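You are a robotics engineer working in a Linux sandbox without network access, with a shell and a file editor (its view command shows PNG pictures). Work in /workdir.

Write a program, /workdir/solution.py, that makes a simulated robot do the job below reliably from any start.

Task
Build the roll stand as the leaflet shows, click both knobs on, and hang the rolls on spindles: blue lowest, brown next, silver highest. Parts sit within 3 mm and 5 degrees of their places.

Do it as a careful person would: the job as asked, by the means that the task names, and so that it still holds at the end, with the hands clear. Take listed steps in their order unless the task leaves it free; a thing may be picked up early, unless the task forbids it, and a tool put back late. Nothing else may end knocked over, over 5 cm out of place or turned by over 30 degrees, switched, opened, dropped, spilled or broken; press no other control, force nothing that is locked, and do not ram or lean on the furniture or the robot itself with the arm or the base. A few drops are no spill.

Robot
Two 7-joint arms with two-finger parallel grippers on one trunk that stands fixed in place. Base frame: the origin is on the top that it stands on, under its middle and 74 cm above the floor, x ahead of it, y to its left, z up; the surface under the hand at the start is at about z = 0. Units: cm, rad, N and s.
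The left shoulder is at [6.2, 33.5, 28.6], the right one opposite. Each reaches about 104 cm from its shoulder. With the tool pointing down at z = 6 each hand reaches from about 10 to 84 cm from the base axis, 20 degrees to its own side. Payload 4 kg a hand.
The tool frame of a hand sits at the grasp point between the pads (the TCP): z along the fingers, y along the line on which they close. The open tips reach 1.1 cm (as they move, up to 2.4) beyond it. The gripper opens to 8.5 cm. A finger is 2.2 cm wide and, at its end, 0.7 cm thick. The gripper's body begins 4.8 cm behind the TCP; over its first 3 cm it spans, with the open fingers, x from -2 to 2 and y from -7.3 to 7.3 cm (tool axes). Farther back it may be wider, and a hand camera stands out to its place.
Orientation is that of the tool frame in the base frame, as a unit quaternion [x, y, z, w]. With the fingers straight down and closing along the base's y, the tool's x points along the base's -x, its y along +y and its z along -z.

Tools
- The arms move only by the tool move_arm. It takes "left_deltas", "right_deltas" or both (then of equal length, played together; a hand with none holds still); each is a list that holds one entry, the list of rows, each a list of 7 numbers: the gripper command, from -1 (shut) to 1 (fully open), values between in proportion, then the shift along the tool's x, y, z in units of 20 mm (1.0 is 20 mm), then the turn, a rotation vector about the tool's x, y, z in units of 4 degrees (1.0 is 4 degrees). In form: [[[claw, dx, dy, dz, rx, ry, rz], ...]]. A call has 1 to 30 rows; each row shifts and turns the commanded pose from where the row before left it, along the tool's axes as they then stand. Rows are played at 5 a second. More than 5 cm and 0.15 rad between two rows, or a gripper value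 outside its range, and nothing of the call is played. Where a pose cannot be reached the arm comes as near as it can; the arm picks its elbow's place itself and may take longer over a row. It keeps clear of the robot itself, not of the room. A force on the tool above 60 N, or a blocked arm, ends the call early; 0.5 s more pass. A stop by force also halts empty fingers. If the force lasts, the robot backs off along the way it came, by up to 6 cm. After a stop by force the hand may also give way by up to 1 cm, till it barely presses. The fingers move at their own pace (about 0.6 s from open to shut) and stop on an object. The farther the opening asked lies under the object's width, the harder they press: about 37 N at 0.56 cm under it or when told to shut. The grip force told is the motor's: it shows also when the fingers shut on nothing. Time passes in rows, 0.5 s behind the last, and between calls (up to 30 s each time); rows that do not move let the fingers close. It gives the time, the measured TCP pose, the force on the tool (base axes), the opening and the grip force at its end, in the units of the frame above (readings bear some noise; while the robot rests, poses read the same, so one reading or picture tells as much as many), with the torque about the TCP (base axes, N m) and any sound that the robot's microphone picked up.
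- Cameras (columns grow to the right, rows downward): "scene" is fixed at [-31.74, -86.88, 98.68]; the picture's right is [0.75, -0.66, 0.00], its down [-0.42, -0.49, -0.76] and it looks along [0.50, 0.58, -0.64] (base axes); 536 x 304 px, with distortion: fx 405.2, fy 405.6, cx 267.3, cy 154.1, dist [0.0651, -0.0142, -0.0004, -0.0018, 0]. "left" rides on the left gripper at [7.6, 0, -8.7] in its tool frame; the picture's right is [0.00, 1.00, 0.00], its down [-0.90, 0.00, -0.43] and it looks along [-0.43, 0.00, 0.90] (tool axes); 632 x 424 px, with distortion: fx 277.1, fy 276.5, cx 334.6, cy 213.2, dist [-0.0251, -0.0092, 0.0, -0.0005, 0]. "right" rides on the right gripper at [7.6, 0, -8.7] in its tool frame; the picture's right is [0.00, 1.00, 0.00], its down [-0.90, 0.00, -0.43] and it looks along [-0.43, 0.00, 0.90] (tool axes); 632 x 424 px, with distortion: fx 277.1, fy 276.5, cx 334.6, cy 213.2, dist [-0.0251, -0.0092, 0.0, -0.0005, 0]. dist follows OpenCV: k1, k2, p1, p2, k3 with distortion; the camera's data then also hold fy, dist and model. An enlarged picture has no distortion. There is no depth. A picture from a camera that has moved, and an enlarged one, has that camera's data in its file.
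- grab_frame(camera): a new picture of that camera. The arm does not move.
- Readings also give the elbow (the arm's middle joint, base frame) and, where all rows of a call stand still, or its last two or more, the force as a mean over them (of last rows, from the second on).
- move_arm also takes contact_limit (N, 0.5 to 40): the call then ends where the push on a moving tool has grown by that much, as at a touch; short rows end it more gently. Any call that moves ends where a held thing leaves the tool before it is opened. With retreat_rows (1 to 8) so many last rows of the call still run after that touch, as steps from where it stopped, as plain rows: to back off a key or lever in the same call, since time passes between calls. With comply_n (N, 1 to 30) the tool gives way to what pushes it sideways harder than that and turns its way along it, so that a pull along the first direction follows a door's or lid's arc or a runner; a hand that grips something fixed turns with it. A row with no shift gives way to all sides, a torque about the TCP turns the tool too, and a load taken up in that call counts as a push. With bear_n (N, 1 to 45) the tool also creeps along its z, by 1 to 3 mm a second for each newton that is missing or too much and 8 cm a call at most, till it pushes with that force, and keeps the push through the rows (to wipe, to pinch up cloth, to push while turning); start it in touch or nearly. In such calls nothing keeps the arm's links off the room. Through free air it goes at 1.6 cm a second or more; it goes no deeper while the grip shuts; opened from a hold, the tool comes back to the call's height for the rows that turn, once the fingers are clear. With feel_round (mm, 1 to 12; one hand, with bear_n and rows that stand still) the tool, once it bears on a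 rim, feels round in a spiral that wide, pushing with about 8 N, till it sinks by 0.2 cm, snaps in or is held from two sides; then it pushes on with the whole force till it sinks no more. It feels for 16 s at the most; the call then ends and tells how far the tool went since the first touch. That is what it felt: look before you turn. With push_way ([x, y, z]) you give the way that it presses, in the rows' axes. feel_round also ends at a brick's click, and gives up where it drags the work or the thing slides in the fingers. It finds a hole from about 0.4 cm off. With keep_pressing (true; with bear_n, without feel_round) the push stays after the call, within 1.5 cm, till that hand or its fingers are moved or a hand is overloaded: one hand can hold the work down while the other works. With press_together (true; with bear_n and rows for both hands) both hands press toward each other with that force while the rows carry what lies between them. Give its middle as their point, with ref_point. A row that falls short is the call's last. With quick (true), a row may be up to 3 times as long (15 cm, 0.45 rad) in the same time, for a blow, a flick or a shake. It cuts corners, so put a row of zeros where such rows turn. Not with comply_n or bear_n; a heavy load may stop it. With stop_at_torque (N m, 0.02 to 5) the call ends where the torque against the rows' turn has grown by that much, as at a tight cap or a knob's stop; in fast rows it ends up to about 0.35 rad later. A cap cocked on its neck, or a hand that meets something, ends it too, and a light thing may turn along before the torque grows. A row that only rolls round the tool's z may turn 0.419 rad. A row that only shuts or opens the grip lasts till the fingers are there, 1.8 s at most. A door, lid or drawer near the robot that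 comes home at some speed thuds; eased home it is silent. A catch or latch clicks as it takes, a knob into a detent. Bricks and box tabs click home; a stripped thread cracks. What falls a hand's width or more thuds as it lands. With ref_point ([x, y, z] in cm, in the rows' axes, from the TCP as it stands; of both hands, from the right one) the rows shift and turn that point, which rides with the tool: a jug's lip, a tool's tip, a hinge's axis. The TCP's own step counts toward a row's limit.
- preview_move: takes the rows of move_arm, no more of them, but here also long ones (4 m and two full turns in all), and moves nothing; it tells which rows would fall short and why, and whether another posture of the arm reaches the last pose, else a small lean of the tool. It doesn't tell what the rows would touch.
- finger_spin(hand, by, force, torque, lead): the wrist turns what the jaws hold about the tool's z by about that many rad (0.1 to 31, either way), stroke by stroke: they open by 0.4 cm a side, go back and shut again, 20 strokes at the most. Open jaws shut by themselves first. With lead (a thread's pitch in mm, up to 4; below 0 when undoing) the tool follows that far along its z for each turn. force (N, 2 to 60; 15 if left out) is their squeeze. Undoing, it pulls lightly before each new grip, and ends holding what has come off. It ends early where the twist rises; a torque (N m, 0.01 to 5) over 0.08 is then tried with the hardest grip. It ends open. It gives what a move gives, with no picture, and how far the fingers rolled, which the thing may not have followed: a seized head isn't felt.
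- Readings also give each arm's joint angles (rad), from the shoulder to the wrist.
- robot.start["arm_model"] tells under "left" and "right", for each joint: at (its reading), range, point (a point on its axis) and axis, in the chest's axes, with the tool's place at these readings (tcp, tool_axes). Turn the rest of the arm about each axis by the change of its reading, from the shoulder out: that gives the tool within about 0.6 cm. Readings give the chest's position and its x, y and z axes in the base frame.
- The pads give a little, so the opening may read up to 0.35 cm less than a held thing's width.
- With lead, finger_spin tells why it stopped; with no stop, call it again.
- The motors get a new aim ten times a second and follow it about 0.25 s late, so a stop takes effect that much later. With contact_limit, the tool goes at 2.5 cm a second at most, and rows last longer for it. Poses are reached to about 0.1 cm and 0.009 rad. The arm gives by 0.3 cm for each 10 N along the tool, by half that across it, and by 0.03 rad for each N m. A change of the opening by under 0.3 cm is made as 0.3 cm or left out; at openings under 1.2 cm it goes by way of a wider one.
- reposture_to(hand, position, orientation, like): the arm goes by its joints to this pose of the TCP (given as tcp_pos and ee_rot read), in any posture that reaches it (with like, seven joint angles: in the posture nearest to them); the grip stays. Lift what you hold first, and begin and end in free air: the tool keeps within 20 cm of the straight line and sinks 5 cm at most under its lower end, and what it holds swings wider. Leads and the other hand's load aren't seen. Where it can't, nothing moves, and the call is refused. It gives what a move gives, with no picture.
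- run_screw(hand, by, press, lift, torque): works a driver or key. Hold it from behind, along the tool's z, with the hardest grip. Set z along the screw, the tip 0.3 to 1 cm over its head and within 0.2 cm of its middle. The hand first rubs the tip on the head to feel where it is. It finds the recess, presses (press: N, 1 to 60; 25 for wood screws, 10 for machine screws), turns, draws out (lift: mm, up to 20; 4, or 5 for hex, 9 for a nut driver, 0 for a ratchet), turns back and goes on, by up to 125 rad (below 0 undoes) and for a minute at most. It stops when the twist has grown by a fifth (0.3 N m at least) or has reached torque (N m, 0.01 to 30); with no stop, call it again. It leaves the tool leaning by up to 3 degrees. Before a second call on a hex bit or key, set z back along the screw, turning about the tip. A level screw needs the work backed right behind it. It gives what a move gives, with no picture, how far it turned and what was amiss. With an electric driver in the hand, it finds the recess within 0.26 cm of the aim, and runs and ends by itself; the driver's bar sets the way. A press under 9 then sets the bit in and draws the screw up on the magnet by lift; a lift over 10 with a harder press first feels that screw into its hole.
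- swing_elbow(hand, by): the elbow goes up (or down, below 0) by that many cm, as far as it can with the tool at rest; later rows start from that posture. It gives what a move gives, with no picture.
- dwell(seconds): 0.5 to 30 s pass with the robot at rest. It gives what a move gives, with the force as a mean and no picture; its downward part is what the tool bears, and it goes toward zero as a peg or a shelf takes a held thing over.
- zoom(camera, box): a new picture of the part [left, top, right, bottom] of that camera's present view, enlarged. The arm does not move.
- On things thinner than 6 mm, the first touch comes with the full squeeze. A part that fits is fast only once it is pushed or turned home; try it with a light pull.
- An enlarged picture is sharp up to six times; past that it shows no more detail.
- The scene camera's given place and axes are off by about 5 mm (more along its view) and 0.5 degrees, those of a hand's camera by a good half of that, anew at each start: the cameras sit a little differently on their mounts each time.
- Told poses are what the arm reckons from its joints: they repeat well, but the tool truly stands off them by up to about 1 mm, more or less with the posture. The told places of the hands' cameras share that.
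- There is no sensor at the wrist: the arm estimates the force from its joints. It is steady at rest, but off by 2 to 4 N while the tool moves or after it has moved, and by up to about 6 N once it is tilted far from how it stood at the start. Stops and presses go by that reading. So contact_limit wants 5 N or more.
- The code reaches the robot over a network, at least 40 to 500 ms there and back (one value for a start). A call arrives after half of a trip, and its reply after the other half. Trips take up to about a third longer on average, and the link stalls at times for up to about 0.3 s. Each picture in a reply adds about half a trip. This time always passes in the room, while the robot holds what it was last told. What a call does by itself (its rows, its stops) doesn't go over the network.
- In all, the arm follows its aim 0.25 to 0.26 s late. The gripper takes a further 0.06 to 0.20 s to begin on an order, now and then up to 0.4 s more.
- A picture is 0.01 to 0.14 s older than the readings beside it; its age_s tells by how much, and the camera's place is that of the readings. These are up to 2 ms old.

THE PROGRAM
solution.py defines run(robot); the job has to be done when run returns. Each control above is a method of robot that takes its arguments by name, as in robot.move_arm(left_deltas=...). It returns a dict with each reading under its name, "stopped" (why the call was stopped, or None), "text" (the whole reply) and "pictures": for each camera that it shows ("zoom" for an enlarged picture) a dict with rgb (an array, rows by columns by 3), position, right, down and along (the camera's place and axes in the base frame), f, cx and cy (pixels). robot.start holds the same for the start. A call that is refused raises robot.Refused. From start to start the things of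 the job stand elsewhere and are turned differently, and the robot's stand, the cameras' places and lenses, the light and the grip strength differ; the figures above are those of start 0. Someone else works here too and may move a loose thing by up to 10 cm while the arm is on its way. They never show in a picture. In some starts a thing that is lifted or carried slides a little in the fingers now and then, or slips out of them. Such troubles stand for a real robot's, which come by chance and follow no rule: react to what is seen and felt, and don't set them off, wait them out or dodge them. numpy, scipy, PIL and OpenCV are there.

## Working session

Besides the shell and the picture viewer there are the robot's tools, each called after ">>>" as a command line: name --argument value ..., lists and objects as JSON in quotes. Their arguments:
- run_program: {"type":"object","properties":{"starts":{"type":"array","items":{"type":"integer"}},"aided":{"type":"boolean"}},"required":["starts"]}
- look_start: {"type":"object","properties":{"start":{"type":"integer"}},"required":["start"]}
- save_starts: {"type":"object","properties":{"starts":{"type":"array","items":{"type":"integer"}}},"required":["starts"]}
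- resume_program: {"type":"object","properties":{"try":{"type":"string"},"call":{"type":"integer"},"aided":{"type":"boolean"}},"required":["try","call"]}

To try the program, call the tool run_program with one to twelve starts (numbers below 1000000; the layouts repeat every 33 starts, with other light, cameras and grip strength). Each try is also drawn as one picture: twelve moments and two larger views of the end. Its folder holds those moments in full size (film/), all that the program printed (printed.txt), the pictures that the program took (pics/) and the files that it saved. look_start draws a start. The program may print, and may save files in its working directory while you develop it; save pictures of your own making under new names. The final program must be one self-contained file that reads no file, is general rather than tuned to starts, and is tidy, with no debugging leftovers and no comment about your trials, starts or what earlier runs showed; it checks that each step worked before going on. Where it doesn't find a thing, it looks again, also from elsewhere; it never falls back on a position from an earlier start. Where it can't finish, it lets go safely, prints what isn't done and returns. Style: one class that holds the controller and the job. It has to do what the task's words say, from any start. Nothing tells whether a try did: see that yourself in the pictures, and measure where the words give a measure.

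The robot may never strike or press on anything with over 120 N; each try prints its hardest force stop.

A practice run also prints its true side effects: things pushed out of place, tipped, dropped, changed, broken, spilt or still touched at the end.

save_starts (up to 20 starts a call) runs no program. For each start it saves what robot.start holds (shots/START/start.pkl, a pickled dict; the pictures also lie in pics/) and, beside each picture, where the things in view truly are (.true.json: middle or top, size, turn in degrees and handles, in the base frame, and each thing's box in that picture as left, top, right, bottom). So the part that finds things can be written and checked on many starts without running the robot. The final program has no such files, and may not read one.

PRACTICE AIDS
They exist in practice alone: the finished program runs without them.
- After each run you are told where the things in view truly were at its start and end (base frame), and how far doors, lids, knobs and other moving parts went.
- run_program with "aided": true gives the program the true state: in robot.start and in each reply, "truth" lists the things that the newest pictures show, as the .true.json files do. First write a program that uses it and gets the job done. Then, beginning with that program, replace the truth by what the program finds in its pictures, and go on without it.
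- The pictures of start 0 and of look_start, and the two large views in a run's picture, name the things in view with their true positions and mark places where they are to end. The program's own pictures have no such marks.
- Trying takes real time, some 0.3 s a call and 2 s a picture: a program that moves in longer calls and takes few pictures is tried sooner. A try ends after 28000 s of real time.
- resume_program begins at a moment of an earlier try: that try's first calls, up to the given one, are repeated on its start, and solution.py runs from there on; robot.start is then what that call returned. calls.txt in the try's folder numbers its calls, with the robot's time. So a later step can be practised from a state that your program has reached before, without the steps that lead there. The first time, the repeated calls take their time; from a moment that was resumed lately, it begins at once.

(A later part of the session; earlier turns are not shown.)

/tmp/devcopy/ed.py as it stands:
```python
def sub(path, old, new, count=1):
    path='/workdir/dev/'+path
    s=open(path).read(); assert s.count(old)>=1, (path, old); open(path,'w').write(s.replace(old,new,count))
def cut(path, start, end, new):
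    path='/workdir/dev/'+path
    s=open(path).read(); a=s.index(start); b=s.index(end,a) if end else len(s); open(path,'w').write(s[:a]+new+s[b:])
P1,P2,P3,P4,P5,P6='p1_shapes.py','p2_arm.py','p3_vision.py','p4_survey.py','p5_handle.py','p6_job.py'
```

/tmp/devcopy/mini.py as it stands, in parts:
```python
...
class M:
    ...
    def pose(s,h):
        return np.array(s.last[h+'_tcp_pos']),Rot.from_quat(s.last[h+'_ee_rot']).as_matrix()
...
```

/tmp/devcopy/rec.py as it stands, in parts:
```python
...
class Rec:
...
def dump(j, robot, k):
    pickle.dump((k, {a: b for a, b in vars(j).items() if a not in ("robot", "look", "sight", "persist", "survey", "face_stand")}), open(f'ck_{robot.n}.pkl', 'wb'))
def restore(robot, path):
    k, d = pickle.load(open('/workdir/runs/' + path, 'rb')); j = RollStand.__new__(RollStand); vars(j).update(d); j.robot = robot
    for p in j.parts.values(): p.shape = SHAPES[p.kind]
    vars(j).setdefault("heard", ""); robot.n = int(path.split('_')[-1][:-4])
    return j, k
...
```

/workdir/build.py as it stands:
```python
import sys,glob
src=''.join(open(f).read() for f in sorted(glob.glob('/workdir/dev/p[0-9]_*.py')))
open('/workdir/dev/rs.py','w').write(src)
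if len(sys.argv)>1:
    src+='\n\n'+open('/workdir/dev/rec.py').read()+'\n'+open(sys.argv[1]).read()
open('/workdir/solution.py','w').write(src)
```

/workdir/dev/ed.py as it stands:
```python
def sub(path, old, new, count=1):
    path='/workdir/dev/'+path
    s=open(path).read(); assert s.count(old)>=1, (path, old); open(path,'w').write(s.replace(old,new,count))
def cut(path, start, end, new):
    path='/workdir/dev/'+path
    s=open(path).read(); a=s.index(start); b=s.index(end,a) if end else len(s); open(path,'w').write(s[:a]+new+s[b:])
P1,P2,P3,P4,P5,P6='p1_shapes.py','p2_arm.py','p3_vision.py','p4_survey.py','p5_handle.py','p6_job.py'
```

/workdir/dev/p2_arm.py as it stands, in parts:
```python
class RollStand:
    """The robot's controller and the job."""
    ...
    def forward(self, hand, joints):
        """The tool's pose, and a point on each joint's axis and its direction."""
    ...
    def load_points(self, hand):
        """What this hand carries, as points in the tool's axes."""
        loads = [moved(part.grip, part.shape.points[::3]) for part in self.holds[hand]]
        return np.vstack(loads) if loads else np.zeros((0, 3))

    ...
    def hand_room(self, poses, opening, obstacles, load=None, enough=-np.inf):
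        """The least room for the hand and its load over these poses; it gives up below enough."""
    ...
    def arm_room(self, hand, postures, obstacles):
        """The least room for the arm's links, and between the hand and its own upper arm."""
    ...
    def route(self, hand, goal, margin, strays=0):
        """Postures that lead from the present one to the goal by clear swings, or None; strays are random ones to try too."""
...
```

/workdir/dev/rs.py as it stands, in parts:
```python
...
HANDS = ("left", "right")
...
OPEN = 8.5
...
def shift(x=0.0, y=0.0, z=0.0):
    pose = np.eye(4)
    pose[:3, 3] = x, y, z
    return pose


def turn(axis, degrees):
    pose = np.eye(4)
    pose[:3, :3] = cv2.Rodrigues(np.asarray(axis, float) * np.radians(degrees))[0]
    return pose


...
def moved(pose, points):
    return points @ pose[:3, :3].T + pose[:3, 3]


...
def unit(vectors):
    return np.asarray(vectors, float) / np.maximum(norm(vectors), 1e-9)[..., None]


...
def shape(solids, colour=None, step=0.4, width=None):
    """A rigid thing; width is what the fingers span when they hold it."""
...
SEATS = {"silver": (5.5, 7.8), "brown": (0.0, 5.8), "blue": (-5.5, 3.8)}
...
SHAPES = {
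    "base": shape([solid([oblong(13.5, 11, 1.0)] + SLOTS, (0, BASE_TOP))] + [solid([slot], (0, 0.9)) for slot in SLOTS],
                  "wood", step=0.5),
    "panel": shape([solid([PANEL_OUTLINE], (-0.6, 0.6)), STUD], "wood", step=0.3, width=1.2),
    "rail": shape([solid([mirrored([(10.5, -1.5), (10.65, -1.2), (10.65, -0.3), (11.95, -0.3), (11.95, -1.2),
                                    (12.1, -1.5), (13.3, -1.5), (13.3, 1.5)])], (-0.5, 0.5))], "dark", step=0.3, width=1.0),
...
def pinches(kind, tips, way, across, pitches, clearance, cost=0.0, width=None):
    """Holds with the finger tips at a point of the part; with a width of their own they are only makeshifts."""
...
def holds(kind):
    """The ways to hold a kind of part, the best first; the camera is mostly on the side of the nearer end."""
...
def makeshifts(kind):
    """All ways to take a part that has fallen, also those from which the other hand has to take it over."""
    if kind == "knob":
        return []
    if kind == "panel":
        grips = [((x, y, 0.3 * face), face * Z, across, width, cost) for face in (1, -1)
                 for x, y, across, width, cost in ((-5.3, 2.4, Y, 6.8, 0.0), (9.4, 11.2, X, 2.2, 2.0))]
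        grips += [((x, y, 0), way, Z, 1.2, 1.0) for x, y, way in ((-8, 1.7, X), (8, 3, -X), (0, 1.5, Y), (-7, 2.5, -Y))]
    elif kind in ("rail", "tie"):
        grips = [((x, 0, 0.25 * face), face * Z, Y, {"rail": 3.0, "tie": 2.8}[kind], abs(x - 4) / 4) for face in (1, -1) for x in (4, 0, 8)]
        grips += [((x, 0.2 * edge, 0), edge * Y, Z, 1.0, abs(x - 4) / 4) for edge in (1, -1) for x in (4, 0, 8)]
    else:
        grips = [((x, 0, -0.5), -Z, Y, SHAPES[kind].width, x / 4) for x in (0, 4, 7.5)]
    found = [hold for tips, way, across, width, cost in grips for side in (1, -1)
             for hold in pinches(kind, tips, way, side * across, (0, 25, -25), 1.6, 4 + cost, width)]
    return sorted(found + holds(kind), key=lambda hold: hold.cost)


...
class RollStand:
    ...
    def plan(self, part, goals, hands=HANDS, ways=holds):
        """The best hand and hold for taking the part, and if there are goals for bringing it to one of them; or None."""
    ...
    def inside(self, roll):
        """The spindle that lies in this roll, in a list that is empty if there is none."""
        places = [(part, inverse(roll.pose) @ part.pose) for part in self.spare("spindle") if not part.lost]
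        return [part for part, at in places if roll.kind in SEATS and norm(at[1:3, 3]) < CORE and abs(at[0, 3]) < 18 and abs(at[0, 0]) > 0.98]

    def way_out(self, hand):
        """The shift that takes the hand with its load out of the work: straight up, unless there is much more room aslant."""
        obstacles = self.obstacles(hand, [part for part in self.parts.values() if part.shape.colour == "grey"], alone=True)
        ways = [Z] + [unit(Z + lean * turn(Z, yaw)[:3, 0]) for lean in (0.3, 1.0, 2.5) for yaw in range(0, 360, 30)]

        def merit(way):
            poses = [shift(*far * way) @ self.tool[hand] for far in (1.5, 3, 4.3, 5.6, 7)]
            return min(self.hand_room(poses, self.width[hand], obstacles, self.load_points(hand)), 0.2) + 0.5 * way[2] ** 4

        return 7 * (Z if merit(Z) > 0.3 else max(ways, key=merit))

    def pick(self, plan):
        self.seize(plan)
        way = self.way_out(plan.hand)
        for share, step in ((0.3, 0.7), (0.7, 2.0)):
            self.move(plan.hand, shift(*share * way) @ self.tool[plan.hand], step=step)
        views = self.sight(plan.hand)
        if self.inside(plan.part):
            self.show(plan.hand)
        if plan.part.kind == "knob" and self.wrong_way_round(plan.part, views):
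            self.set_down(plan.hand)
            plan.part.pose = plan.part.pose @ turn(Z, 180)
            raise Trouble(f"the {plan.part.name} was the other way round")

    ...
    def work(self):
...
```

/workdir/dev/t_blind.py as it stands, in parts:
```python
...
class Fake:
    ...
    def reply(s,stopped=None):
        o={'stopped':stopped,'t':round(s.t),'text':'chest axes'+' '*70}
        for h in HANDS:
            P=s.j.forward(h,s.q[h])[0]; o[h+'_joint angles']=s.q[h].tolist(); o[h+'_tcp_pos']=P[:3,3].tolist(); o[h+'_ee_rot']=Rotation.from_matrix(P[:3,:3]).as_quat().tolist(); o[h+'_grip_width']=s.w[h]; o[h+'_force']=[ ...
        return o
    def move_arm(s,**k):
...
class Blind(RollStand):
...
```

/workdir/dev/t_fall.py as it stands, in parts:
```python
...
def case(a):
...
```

```bash
cd /workdir/dev; cat > /tmp/d1.py <<'EOF'
import sys; sys.path.insert(0,'/workdir/dev')
import t_fall
from t_fall import *
orig=Blind.travel; sw=Blind.sweep_is_clear
def tr(s,hand,goal,*a,**k):
    try: orig(s,hand,goal,*a,**k)
    except Trouble:
        def f(s,hand,a,b,ob,m):
            r=sw(s,hand,a,b,ob,m); ps=[s.forward(hand,q)[0] for q in np.linspace(a,b,12)]
            sys.stderr.write(f"{r} {ps[0][:3,3].round()} {ps[-1][:3,3].round()} {s.hand_room(ps,s.width[hand],ob,s.load_points(hand)):.1f} {s.arm_room(hand,np.linspace(a,b,12),ob):.1f}\n"); return r
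        Blind.sweep_is_clear=f; s.route(hand,goal,1.2); raise
Blind.travel=tr
print(case(('rail',2)))
EOF
OMP_NUM_THREADS=1 python3 /tmp/d1.py 2>&1 | head -40
```

```text
False [ 9. 20. 10.] [ 30. -18.  27.] -0.6 3.7
False [ 9. 20. 10.] [ 30. -18.  27.] -0.6 3.7
False [ 9. 20. 10.] [33. -9. 28.] -0.5 3.7
False [ 9. 20. 10.] [ 28. -14.  30.] -0.2 3.7
False [ 9. 20. 10.] [34. -5. 29.] -0.6 3.7
False [ 9. 20. 10.] [28. -6. 30.] 0.9 3.7
False [ 9. 20. 10.] [28.  6. 24.] -0.6 3.7
False [ 9. 20. 10.] [ 30. -18.  35.] 0.7 3.7
False [ 9. 20. 10.] [ 32. -25.  34.] 0.5 3.7
False [ 9. 20. 10.] [23.  7. 30.] -0.3 3.7
False [ 9. 20. 10.] [ 39. -13.  39.] 1.0 3.7
False [ 9. 20. 10.] [ 28. -14.  40.] 1.0 3.7
False [ 9. 20. 10.] [36. -7. 36.] 1.5 3.7
False [ 9. 20. 10.] [28. -6. 40.] 0.8 3.7
False [ 9. 20. 10.] [ 30. -18.  43.] 1.2 3.7
False [ 9. 20. 10.] [36. -3. 36.] 0.2 3.7
False [ 9. 20. 10.] [23.  7. 40.] -0.5 3.7
False [ 9. 20. 10.] [36.  3. 36.] -0.6 3.7
False [ 9. 20. 10.] [ 30. -18.  53.] 1.5 3.7
False [ 9. 20. 10.] [ 9. 20. 36.] -2.0 3.7
rail 2 TROUBLE no clear way for the right arm t=14 cpu=5 | AT [12. 23. 0.] 40 ; rail right 5.43 0.0 ; meet [ 34. -16. 25.] 45 45 -170
```

```bash
cd /workdir/dev; python3 - <<'EOF'
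from ed import *
cut(P5,'    def way_out(','    def pick(','''    def way_out(self, hand):
        """The shift that takes the hand with its load out of the work: straight up, unless there is much more room aslant."""
        obstacles, load = self.obstacles(hand), self.load_points(hand)

        def merit(way):
            rooms = [self.hand_room([shift(*far * way) @ self.tool[hand]], self.width[hand], obstacles, load) for far in (1.5, 3, 4.3, 5.6, 7)]
            return min(*rooms, 0.2) + 0.12 * min(rooms[-1], 3.5) + 0.25 * way[2] ** 8

        return 7 * max([Z] + [unit(Z + lean * turn(Z, yaw)[:3, 0]) for lean in (0.3, 1.0, 2.5) for yaw in range(0, 360, 30)], key=merit)

''')
sub(P5,'way = self.way_out(plan.hand)','way = self.way_out(plan.hand) if plan.part.strayed else 7 * Z')
sub(P1,'''    found = [hold for tips, way, across, width, cost in grips for side in (1, -1)
             for hold in pinches(kind, tips, way, side * across, (0, 25, -25), 1.6, 4 + cost, width)]''',
'''    found = [hold for (tips, way, across, width, cost), side, (clearance, more) in itertools.product(grips, (1, -1), ((1.6, 4), (0.7, 7)))
             for hold in pinches(kind, tips, way, side * across, (0, 25, -25), clearance, cost + more, width)]''')
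sub(P1,'for face in (1, -1) for x in (4, 0, 8)]','for face in (1, -1) for x in (4, 0, 8.5)]')
EOF
cat > h_drop.py <<'EOF'
import json
def run(robot):
    import contextlib
    robot = Rec(robot); rng = np.random.default_rng(int(abs(robot.start['left_tcp_pos'][0]) * 100))
    with open('verbose.txt', 'w', buffering=1) as f, contextlib.redirect_stdout(f):
        if RESUME:
            j, _ = restore(robot, RESUME); j.survey = j.face_stand = lambda: None
        else:
            j = RollStand(robot)
        step, play, again, todo = j.persist, j.play, j.find_again, list(DROPS)
        def logged(*a):
            dump(j, robot, 0); print('#', robot.n, *a[1:2]); return step(*a)
        def dropping(hand, poses, **k):
            load = j.holds[hand]; what = '+'.join(p.kind for p in load)
            if what in todo and not k and len(poses) > 7 and not (what in SEATS and j.inside(load[0])):
                todo.remove(what); n = int(rng.integers(2, len(poses)))
                play(hand, poses[:n]); print('DROP', what, robot.n, load[0].pose[:3, 3], load[0].pose[:3, 0])
                rows = j.rows(hand, [j.tool[hand]]); opened = [[min(1.0, rows[0][0] * 0 + 2 * (j.width[hand] + 1.0) / OPEN - 1)] + rows[0][1:]]
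                robot.move_arm(**{hand + '_deltas': [opened]}); robot.move_arm(**{hand + '_deltas': [rows]})
                return play(hand, poses[n:n + 1])
            return play(hand, poses, **k)
        def found(part):
            dump(j, robot, 0); again(part)
            o = robot.grab_frame(camera='scene'); things = o.get('truth', []); things = things if isinstance(things, list) else things.get('things', [])
            word = dict(silver='foil', brown='parch', blue='freezer').get(part.kind, part.kind)
            print('FOUND', robot.n, part.name, moved(part.pose, part.shape.middle), part.pose[:3, 0], [(t['centre'], t['yaw'], t['tilt']) for t in things if word in t['name']])
        j.persist, j.play, j.find_again = logged, dropping, found
        j.work()
    for l in open('verbose.txt'):
        if any(w in l for w in ('Trouble', 'Giving', 'The stand')): print(l.rstrip()[-150:])
    print(round(time.time() - robot.t0), round(robot.sim), j.reply['t'])
RESUME = None
DROPS = ['panel', 'rail', 'tie', 'knob', 'silver+spindle', 'brown']
EOF
sed -i 's/"survey", "face_stand")/"survey", "face_stand", "play", "find_again")/' rec.py
python3 - <<'EOF'
from ed import *
sub('rec.py','''    for p in j.parts.values(): p.shape = SHAPES[p.kind]
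''','''    for p in j.parts.values(): p.shape = SHAPES[p.kind]; vars(p).setdefault('hold', None); vars(p).setdefault('strayed', False)
    vars(j).setdefault('refused', {h: [] for h in HANDS})
''')
EOF
cd /workdir && python3 build.py dev/h_drop.py && cd dev && OMP_NUM_THREADS=1 timeout 570 python3 t_fall.py panel,rail 2 3 7 8
```

```text
panel 2 TROUBLE no hand can take the panel t=0 cpu=1 | AT [ 12. -33. 1.] -100
panel 3 OK t=69 cpu=5 | AT [19. 6. 1.] 88 ; panel right 7.41 0.0 ; meet [ 34. -16. 25.] 45 47 -30
panel 7 TROUBLE no hand can take the panel t=0 cpu=6 | AT [19. 5. 1.] -148
panel 8 TROUBLE no hand can take the panel t=0 cpu=6 | AT [ 39. -29. 1.] -135
rail 2 OK t=57 cpu=3 | AT [12. 23. 0.] 40 ; rail right 5.43 0.0 ; meet [ 34. -16. 25.] 45 45 -170
rail 3 OK t=67 cpu=3 | AT [25. 16. 0.] 1 ; rail left 6.84 0.0 ; meet [34. 16. 25.] 45 45 170
rail 7 OK t=54 cpu=3 | AT [41. -3. 0.] -92 ; rail right 5.49 0.0 ; meet [ 34. -16. 25.] 45 45 -10
rail 8 TROUBLE no hand can take the rail t=0 cpu=1 | AT [43. 3. 0.] 94
```

>>> run_program --starts '[133,139]' --aided true

```text
start 133: the program ran to its end; ended at 457 s after 216 calls; force stops 0; side effects: none; picture: runs/024_start133/film.png
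truly, at the start (base frame, cm): roll stand base middle [27.3, 18.8, 1.0], turned -92.0 degrees; stepped end panel middle [40.7, 51.9, 8.9], turned -99.0 degrees; stepped end panel middle [45.4, 51.2, 8.9], turned -99.0 degrees; roll spindle middle [28.7, -13.4, 2.6], turned -90.0 degrees; small freezer bag roll middle [28.4, 53.9, 3.8], turned -99.0 degrees; roll spindle middle [33.5, -13.4, 2.6], turned -90.0 degrees; small parchment roll middle [35.6, 52.7, 3.9], turned -99.0 degrees; roll spindle middle [38.3, -13.4, 2.6], turned -90.0 degrees; small foil roll middle [12.9, 51.0, 2.3], turned 111.0 degrees; notched rail middle [48.8, -13.4, 2.5], turned -90.0 degrees; tie bar middle [43.6, -13.4, 2.3], turned -90.0 degrees; stud knob middle [12.5, -11.3, 1.1], turned -23.0 degrees; stud knob middle [21.4, -6.0, 2.1], turned 41.0 degrees; roll stand leaflet middle [62.6, 23.0, 13.3], turned -91.0 degrees; grey draining board middle [36.0, -13.4, 1.2], turned -90.0 degrees; grey draining board middle [32.3, 53.2, 1.8], turned -99.0 degrees
truly, at the end (base frame, cm): roll stand base middle [27.4, 18.7, 1.0], turned -92.0 degrees; stepped end panel middle [27.7, 30.0, 8.9], turned 178.0 degrees; stepped end panel middle [27.1, 7.4, 8.9], turned 178.0 degrees; roll spindle middle [28.7, -13.4, 2.6], turned -90.0 degrees; small freezer bag roll middle [28.4, 53.9, 3.8], turned -99.0 degrees; roll spindle middle [33.5, -13.4, 2.6], turned -90.0 degrees; small parchment roll middle [35.6, 52.7, 3.9], turned -99.0 degrees; roll spindle middle [38.3, -13.4, 2.6], turned -90.0 degrees; small foil roll middle [12.9, 51.0, 2.3], turned 111.0 degrees; notched rail middle [45.7, 0.9, 2.3], turned -90.0 degrees; tie bar middle [43.4, -13.4, 2.3], turned -88.0 degrees;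 stud knob middle [12.5, -11.3, 1.1], turned -23.0 degrees; stud knob middle [21.4, -6.0, 2.1], turned 41.0 degrees; grey draining board middle [36.0, -13.4, 1.2], turned -90.0 degrees; grey draining board middle [32.3, 53.2, 1.8], turned -99.0 degrees; roll stand leaflet middle [62.6, 23.0, 13.3], turned -91.0 degrees
Trouble: the panel 1 slipped out of the left hand.
Trouble: the panel 2 does not go in.
Trouble: the rail slipped out of the right hand.
Trouble: no hand can take the rail.
Trouble: no hand can take the rail.
Trouble: no hand can take the rail.
Trouble: no hand can take the rail.
Trouble: no hand can take the rail.
Trouble: no hand can take the rail.
Trouble: no hand can take the rail.
Giving up: the rail could not be put in its place. Not in place: rail, tie, knob, knob, silver, brown, blue.
1016 823 456.9

start 139: the program crashed; ended at 707 s after 326 calls; force stops 0; side effects: none; picture: runs/024_start139/film.png
truly, at the start (base frame, cm): roll stand base middle [24.6, -3.6, 1.0], turned -91.0 degrees; stepped end panel middle [37.7, 31.9, 8.9], turned -86.0 degrees; stepped end panel middle [42.4, 32.2, 8.9], turned -86.0 degrees; roll spindle middle [22.9, -34.4, 2.6], turned -91.0 degrees; small freezer bag roll middle [25.2, 31.0, 3.8], turned -86.0 degrees; roll spindle middle [27.7, -34.5, 2.6], turned -91.0 degrees; small parchment roll middle [32.5, 31.5, 3.9], turned -86.0 degrees; roll spindle middle [32.5, -34.6, 2.6], turned -91.0 degrees; small foil roll middle [7.8, 19.2, 2.3], turned -28.0 degrees; notched rail middle [43.0, -34.7, 2.5], turned -91.0 degrees; tie bar middle [37.8, -34.7, 2.3], turned -91.0 degrees; stud knob middle [17.8, -40.7, 2.1], turned 110.0 degrees; roll stand leaflet middle [57.0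, -7.0, 13.3], turned -90.0 degrees; grey draining board middle [30.2, -34.5, 1.2], turned -91.0 degrees
truly, at the end (base frame, cm): roll stand base middle [24.6, -3.6, 1.0], turned -91.0 degrees; stepped end panel middle [24.8, 7.7, 8.9], turned 180.0 degrees; stepped end panel middle [24.4, -15.0, 8.9], turned 179.0 degrees; roll spindle middle [22.9, -34.4, 2.6], turned -91.0 degrees; small freezer bag roll middle [25.2, 31.0, 3.8], turned -86.0 degrees; roll spindle middle [27.7, -34.5, 2.6], turned -91.0 degrees; small parchment roll middle [32.5, 31.5, 3.9], turned -86.0 degrees; roll spindle middle [32.5, -34.6, 2.6], turned -91.0 degrees; small foil roll middle [7.8, 19.2, 2.3], turned -28.0 degrees; notched rail middle [33.8, -3.7, 4.7], turned -91.0 degrees; tie bar middle [15.3, -3.6, 15.1], turned -91.0 degrees; stud knob middle [17.8, -40.7, 2.1], turned 110.0 degrees; stud knob middle [15.0, -15.0, 16.6], turned -28.0 degrees; grey draining board middle [30.2, -34.5, 1.2], turned -91.0 degrees
Traceback (most recent call last):
  File "solution.py", line 2324, in run
    j.work()
    ~~~~~~^^
  File "solution.py", line 2241, in work
    if not self.persist(self.hang if kind in SEATS else self.fit_on, kind, place):
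           ~~~~~~~~~~~~^^^^^^^^^^^^^^^^^^^^^^^^^^^^^^^^^^^^^^^^^^^^^^^^^^^^^^^^^^
  File "solution.py", line 2308, in logged
    dump(j, robot, 0); print('#', robot.n, *a[1:2]); return step(*a)
                                                            ~~~~^^^^
  File "solution.py", line 2218, in persist
    step(*arguments)
    ~~~~^^^^^^^^^^^^
  File "solution.py", line 1992, in fit_on
    part = self.take(self.supply(kind, self.goals(kind, place)), self.goals(kind, place))
  File "solution.py", line 1873, in take
    self.pick(plan)
    ~~~~~~~~~^^^^^^
  File "solution.py", line 1639, in pick
    self.seize(plan)
    ~~~~~~~~~~^^^^^^
  File "solution.py", line 1592, in seize
    self.go(hand, self.approach(part.pose @ plan.hold.pose), [part])
    ~~~~~~~^^^^^^^^^^^^^^^^^^^^^^^^^^^^^^^^^^^^^^^^^^^^^^^^^^^^^^^^^
  File "solution.py", line 1099, in go
    self.travel(hand, posture, stops[1:])
    ~~~~~~~~~~~^^^^^^^^^^^^^^^^^^^^^^^^^^
  File "solution.py", line 1043, in travel
    if self.go_along(hand, nodes, stops, alone):
       ~~~~~~~~~~~~~^^^^^^^^^^^^^^^^^^^^^^^^^^^
  File "solution.py", line 1028, in go_along
    elif stopped := self.play(hand, poses):
                    ~~~~~~~~~^^^^^^^^^^^^^
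  File "solution.py", line 2317, in dropping
    return play(hand, poses, **k)
  File "solution.py", line 911, in play
    stopped = self.carry_on(self.robot.move_arm(**{hand + "_deltas": [rows]}, **options))
                            ~~~~~~~~~~~~~~~~~~~^^^^^^^^^^^^^^^^^^^^^^^^^^^^^^^^^^^^^^^^^
  File "solution.py", line 2265, in f
    o = getattr(s._r, n)(**k)
Refused: row 1 steps farther than a row can; nothing moved
```

```bash
cd /workdir/runs; sed -n '/^facing/,$p' 024_start133/verbose.txt | cut -c1-220 | head -90; echo ======; sed -n '/^facing/,$p' 024_start139/verbose.txt | cut -c1-260
```

```text
facing [1.4 2.5 0.3 0.4 1.1 1.3 3.9 1.9 4. ] [1.5 1.2 0.4 0.3 1.2 0.9 8.2 4.  6.4]
# 40 panel
panel left 1.42 94.6
 pick panel 1 left [ 0.04 -0.07  0.04 -0.02  0.11  0.06] 0.5 76
  hand [ 0.01 -0.   -0.02 -0.03 -0.11] 0.54
DROP panel 51 [46.56 35.96  8.28] [-0.52 -0.86  0.01]
Trouble: the panel 1 slipped out of the left hand.
stand 0.46 [ 0.    0.01 -0.03 -0.06  0.02 -0.08]
panel 1 0.48 [44.6 35.5  2.5]
 examine panel 1 2 [0.5] [44.55 35.46  2.59] [-0.37 -0.93  0.01]
FOUND 69 panel 1 [38.19 38.01  2.55] [-0.37 -0.93  0.01] [([40.7, 51.9, 8.9], -99.0, 0), ([38.2, 38.0, 2.5], -112.0, 90)]
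panel left 7.36 176.8
 pick panel 1 left [ 0.04 -0.02  0.01  0.21 -0.11  0.04] 0.51 76
  hand [-0.03 -0.01 -0.04  0.01  0.03] 0.50
  meet [34. 16. 25.] 45 47 30
 pick panel 1 right [-0.09 -0.08  0.02 -0.1  -0.11  0.05] 0.46 59
  hand [0.03 0.05 0.01 0.24 0.05] 0.49
  hand [ 0.    0.04 -0.02 -0.91  0.05] 0.42 [-0.08 -0.2   0.06 -0.06  0.12] 0.61
  stand 0.55
  hand [ 0.    0.05 -0.02 -1.14 -0.  ] 0.43 [-0.04  0.03  0.07 -0.06  0.02] 0.58
  stand 0.50
  lower 0.52 [-3.1, -1.4, 2.4] True
  feel [ 0.27 -0.06 -0.03 -0.75 -1.07  0.5 ]
  hand [-0.06  0.06 -0.13 -1.09 -0.22] 0.45 [-0.05 -0.12  0.02 -0.05  0.19] 0.59
  misfit 0.39
  confirm panel 1 0.44 0.14 [-0.09  0.04  0.02 -0.12 -0.45 -0.27]
# 103 panel
panel left 2.87 252.0
 pick panel 2 left [ 0.04 -0.03  0.01  0.24  0.17  0.17] 0.42 72
  hand [-0.01  0.02 -0.03 -0.49  0.02] 0.52
  hand [-0.01  0.02 -0.05 -1.22  0.04] 0.45 [0.04 0.04 0.05 0.01 0.02] 0.48
  stand 0.42
  hand [-0.01  0.02 -0.05 -1.26  0.02] 0.49 [-0.02  0.    0.04  0.   -0.06] 0.42
  stand 0.37
  lower 1.04 [1.7, -1.0, 3.3] True
  feel [-0.35  0.07 -0.41 -0.07  0.25 -0.04]
  hand [-0.06  0.01 -0.05  0.58  0.03] 0.48 [ 0.01 -0.06  0.07  0.01 -0.02] 0.46
  misfit 0.92
Trouble: the panel 2 does not go in.
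  hand [-0.04  0.01 -0.02  1.17 -0.05] 0.55
stand 0.49 [ 0.05  0.07 -0.03  0.07 -0.21  0.11]
  hand [-0.02 -0.   -0.04 -0.75  0.07] 0.43 [-0.03  0.    0.01 -0.03  0.02] 0.49
  stand 0.44
  hand [-0.02 -0.01 -0.03 -0.58  0.07] 0.47 [-0.01 -0.05  0.08  0.   -0.06] 0.43
  stand 0.36
  lower 0.63 [-0.1, -2.4, 1.4] True
  feel [-0.11  0.08 -0.02  0.41 -0.1   0.09]
  hand [-0.02 -0.01 -0.09 -1.42  0.08] 0.47 [-0.   -0.02  0.04 -0.01 -0.18] 0.44
  misfit 0.33
  confirm panel 2 0.5 0.18 [ 0.08  0.02 -0.06  0.08 -0.04 -0.34]
# 147 rail
rail right 0.77 339.3
 pick rail right [ 0.14  0.02 -0.02 -0.14 -0.01 -0.14] 0.63 52
  hand [ 0.    0.04 -0.02 -0.22  0.16] 0.62
DROP rail 159 [47.23  0.63  9.99] [ 0.01  1.   -0.  ]
Trouble: the rail slipped out of the right hand.
stand 0.41 [-0.03  0.07 -0.01 -0.24  0.11  0.18]
rail 0.41 [45.8  1.   2.3]
 examine rail 2 [0.4] [45.78  0.98  2.26] [-0.    1.   -0.07]
FOUND 178 rail [45.78  0.98  2.26] [-0.    1.   -0.07] [([45.7, 0.9, 2.3], -90.0, 54)]
Trouble: no hand can take the rail.
stand 0.42 [-0.02  0.02 -0.   -0.23  0.11 -0.04]
Trouble: no hand can take the rail.
stand 0.42 [ 0.04 -0.02  0.01 -0.22  0.08 -0.01]
Trouble: no hand can take the rail.
stand 0.43 [-0.04 -0.01  0.02 -0.25  0.14  0.03]
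Trouble: no hand can take the rail.
stand 0.41 [ 0.    0.03 -0.01 -0.22  0.2  -0.  ]
Trouble: no hand can take the rail.
stand 0.4 [ 0.03  0.   -0.02 -0.21  0.07 -0.05]
Trouble: no hand can take the rail.
stand 0.42 [ 0.02 -0.02  0.01 -0.22  0.03 -0.  ]
Trouble: no hand can take the rail.
Giving up: the rail could not be put in its place. Not in place: rail, tie, knob, knob, silver, brown, blue.
======
facing [1.6 1.1 0.3 0.5 4.5 1.1 4.  2.  4.4] [1.8 1.4 0.3 0.5 4.5 1.  4.8 2.6 4.9]
# 41 panel
panel left 1.56 104.1
 pick panel 1 left [-0.07 -0.08  0.05 -0.13  0.26  0.13] 0.5 71
  hand [-0.03  0.02 -0.02 -0.08 -0.08] 0.57
DROP panel 52 [34.6  19.58 20.39] [-0.65 -0.76 -0.01]
Trouble: the panel 1 slipped out of the left hand.
stand 0.56 [ 0.02 -0.04  0.08 -0.06 -0.06  0.04]
panel 1 0.4 [34.6 19.6  2. ]
 examine panel 1 2 [0.5] [34.58 19.58  1.97] [-0.65 -0.76 -0.  ]
FOUND 72 panel 1 [34.59 19.56  8.82] [-0.65 -0.76 -0.  ] [([34.6, 19.5, 8.9], -130.0, 0), ([42.4, 32.2, 8.9], -86.0, 0)]
panel left 0.88 193.8
 pick panel 1 left [-0.02  0.01  0.03 -0.    0.   -0.07] 0.43 72
  hand [-0.05  0.01 -0.03  0.29 -0.06] 0.52
  hand [-0.01  0.01 -0.07 -0.38  0.  ] 0.35 [-0.03 -0.02  0.02 -0.04  0.02] 0.48
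  stand 0.47
  hand [-0.01  0.   -0.09 -0.25  0.07] 0.39 [ 0.02  0.01  0.04 -0.01 -0.07] 0.46
  stand 0.44
  lower 0.78 [-3.3, 1.1, 0.7] True
  feel [-0.13  0.03 -0.12  0.3   0.3  -0.39]
  hand [-0.    0.01 -0.11 -0.36  0.14] 0.41 [ 0.01 -0.02  0.09  0.01  0.04] 0.45
  misfit 0.18
  confirm panel 1 0.46 0.2 [ 0.15  0.01  0.02 -0.39  0.25 -0.04]
# 95 panel
panel left 1.18 228.3
 pick panel 2 left [-0.01 -0.07 -0.01 -0.22  0.2   0.02] 0.52 71
  hand [ 0.    0.01 -0.09 -0.14  0.07] 0.58
  hand [0.01 0.   0.3  0.09 0.12] 0.46 [-0.03  0.    0.06 -0.09  0.23] 0.58
  stand 0.48
  hand [ 0.02  0.    0.28 -0.05  0.07] 0.48 [-0.02  0.01  0.03 -0.07 -0.07] 0.56
  stand 0.51
  lower 0.12 [-1.0, 1.6, 0.2] True
  hand [ 0.02  0.    0.29 -0.03  0.03] 0.49 [-0.    0.03  0.03 -0.08 -0.02] 0.54
  misfit 0.21
  confirm panel 2 0.45 0.12 [-0.06 -0.03  0.   -0.19 -0.32  0.22]
# 121 rail
rail right 0.21 272.4
 pick rail right [-0.09 -0.09  0.07 -0.09  0.09 -0.14] 0.63 56
  hand [0.04 0.04 0.06 0.21 0.07] 0.67
DROP rail 132 [ 39.04 -12.74   9.46] [-0.02 -1.    0.01]
Trouble: the rail slipped out of the right hand.
stand 0.4 [-0.03  0.05  0.06 -0.12  0.25  0.24]
rail 0.56 [ 39.  -12.7   3.2]
 examine rail 2 [0.57] [ 39.06 -12.65   3.31] [ 0.05  0.99 -0.14]
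FOUND 150 rail [ 39.06 -12.65   3.31] [ 0.05  0.99 -0.14] [([39.0, -12.6, 3.2], -93.0, 7)]
rail right 0.49 328.0
 pick rail right [ 0.06 -0.01 -0.17  0.07  0.02 -0.07] 0.47 56
  hand [0.   0.02 0.1  0.73 0.2 ] 0.50
  hand [-0.    0.05  0.    0.13 -0.01] 0.45 [ 0.   -0.07  0.11  0.19 -0.02] 0.44
  stand 0.38
  hand [-0.01  0.03  0.06  0.88  0.08] 0.52 [0.02 0.05 0.1  0.16 0.02] 0.43
  stand 0.36
  lower -0.08 [-1.4, 0.7, 0.7] True
  hand [-0.02  0.03  0.03  0.72  0.05] 0.49 [-0.03 -0.02  0.11  0.14  0.09] 0.41
  misfit 0.29
  confirm rail 0.6 0.22 [ 0.02 -0.14 -0.04  0.28 -0.03 -0.32]
# 175 tie
tie right 0.41 358.0
 pick tie right [ 0.12 -0.02  0.    0.02  0.1  -0.49] 0.74 67
  hand [-0.05  0.04 -0.03  0.04  0.31] 0.69
DROP tie 186 [24.94 -8.68 19.1 ] [ 0.01  1.   -0.  ]
Trouble: the tie slipped out of the right hand.
stand 0.34 [-0.04  0.13  0.03  0.02  0.17 -0.08]
tie 0.39 [25.  -8.4  7.8]
tie 0.38 [25.  -8.5  7.8]
 examine tie 2 [0.44] [25.04 -8.43  7.82] [-0.01 -0.91  0.4 ]
FOUND 226 tie [25.04 -8.43  7.82] [-0.01 -0.91  0.4 ] [([25.0, -8.5, 7.8], -91.0, 24)]
tie right 1.11 502.8
 pick tie right [-0.02 -0.02  0.01  0.09  0.18 -0.12] 0.58 67
  hand [0.02 0.05 0.05 1.16 0.16] 0.39
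  hand [-0.    0.05 -0.03  3.64  0.17] 0.57 [ 0.04 -0.07  0.05  0.21  0.06] 0.30
  stand 0.35
  hand [-0.01  0.05 -0.02  3.57  0.14] 0.56 [-0.01 -0.01  0.05  0.1  -0.03] 0.33
  stand 0.35
  lower -0.03 [-0.4, 0.5, 6.5] False
  hand [0.02 0.04 0.01 3.43 0.13] 0.54 [ 0.02 -0.09  0.03  0.06 -0.14] 0.29
  misfit 0.14
  confirm tie 0.67 0.11 [ 0.02  0.04 -0.08 -0.01  0.09  0.02]
# 247 knob
knob left 1.02 532.3
 pick knob 2 left [ 0.03  0.14  0.02 -0.13 -0.01 -0.01] 0.53 13
  hand [-0.19  0.    0.06 -0.75  0.  ] 0.36
  bore 0.83 0.89  hand [-0.08  0.02 -0.11 -1.46  0.  ] 0.31 [-0.02 -0.01  0.02  0.04  0.14] 0.49
  stand 0.43
  hand [-0.06  0.01 -0.13 -1.07  0.  ] 0.27 [ 0.01  0.03  0.1  -0.01  0.01] 0.45
  stand 0.40
  ([-0.03 -0.02] 1.18)  ([0.13 0.03] 1.31)  ([-0.15  0.06] 1.27)  ([-0.09 -0.17] 1.12)  ([ 0.05 -0.23] 1.29)  ([-0.19 -0.17] 0.23)  push -0.06886877312789252 [-1.3, 3.1, 24.6] snap
  confirm knob 2 0.55 0.33 [ 0.33 -0.01  0.01  0.28 -0.22  0.07]
# 285 knob
knob left 4.58 599.3
 pick knob 1 left [-0.1  -0.04  0.02  0.   -0.03 -0.  ] 0.65 9
Trouble: the left hand did not get there (None).
stand 0.31 [ 0.07  0.05  0.13  0.13 -0.04 -0.07]
knob 1 0.57 [ 17.8 -40.8   2.3]
 examine knob 1 2 [0.53 0.39 0.36 0.35 0.24 0.22 0.22 0.35 0.41 0.39 0.3  0.32 0.26 0.36] [ 17.88 -40.79   2.1 ] [0.   0.02 1.  ]
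  bore 0.96 1.28  bore 0.76 1.11FOUND 312 knob 1 [ 17.89 -40.79   2.05] [0.   0.02 1.  ] [([17.8, -40.7, 2.1], 110.0, 0), ([15.0, -15.0, 16.6], -28.0, 1)]
knob left 4.38 676.8
  refused 2 [ 1.19  1.02 -0.48  0.97  0.44  0.95 -0.05] [ 1.39  0.97  0.02  0.99 -0.09  0.9   0.24]
  refused 1 [ 1.19  1.02 -0.48  0.97  0.44  0.95 -0.05] [ 1.29  0.99 -0.23  0.98  0.18  0.93  0.09]
  refused 0 [ 1.19  1.02 -0.48  0.97  0.44  0.95 -0.05] [ 1.24  1.01 -0.35  0.97  0.31  0.94  0.02]
  refused 2 [ 1.18  1.   -0.47  1.    0.43  0.94 -0.04] [ 1.39  0.97  0.02  0.99 -0.09  0.9   0.24]
  refused 1 [ 1.18  1.   -0.47  1.    0.43  0.94 -0.04] [ 1.29  0.99 -0.22  1.    0.17  0.92  0.1 ]
  refused 0 [ 1.18  1.   -0.47  1.    0.43  0.94 -0.04] [ 1.23  1.   -0.35  1.    0.3   0.93  0.03]
```

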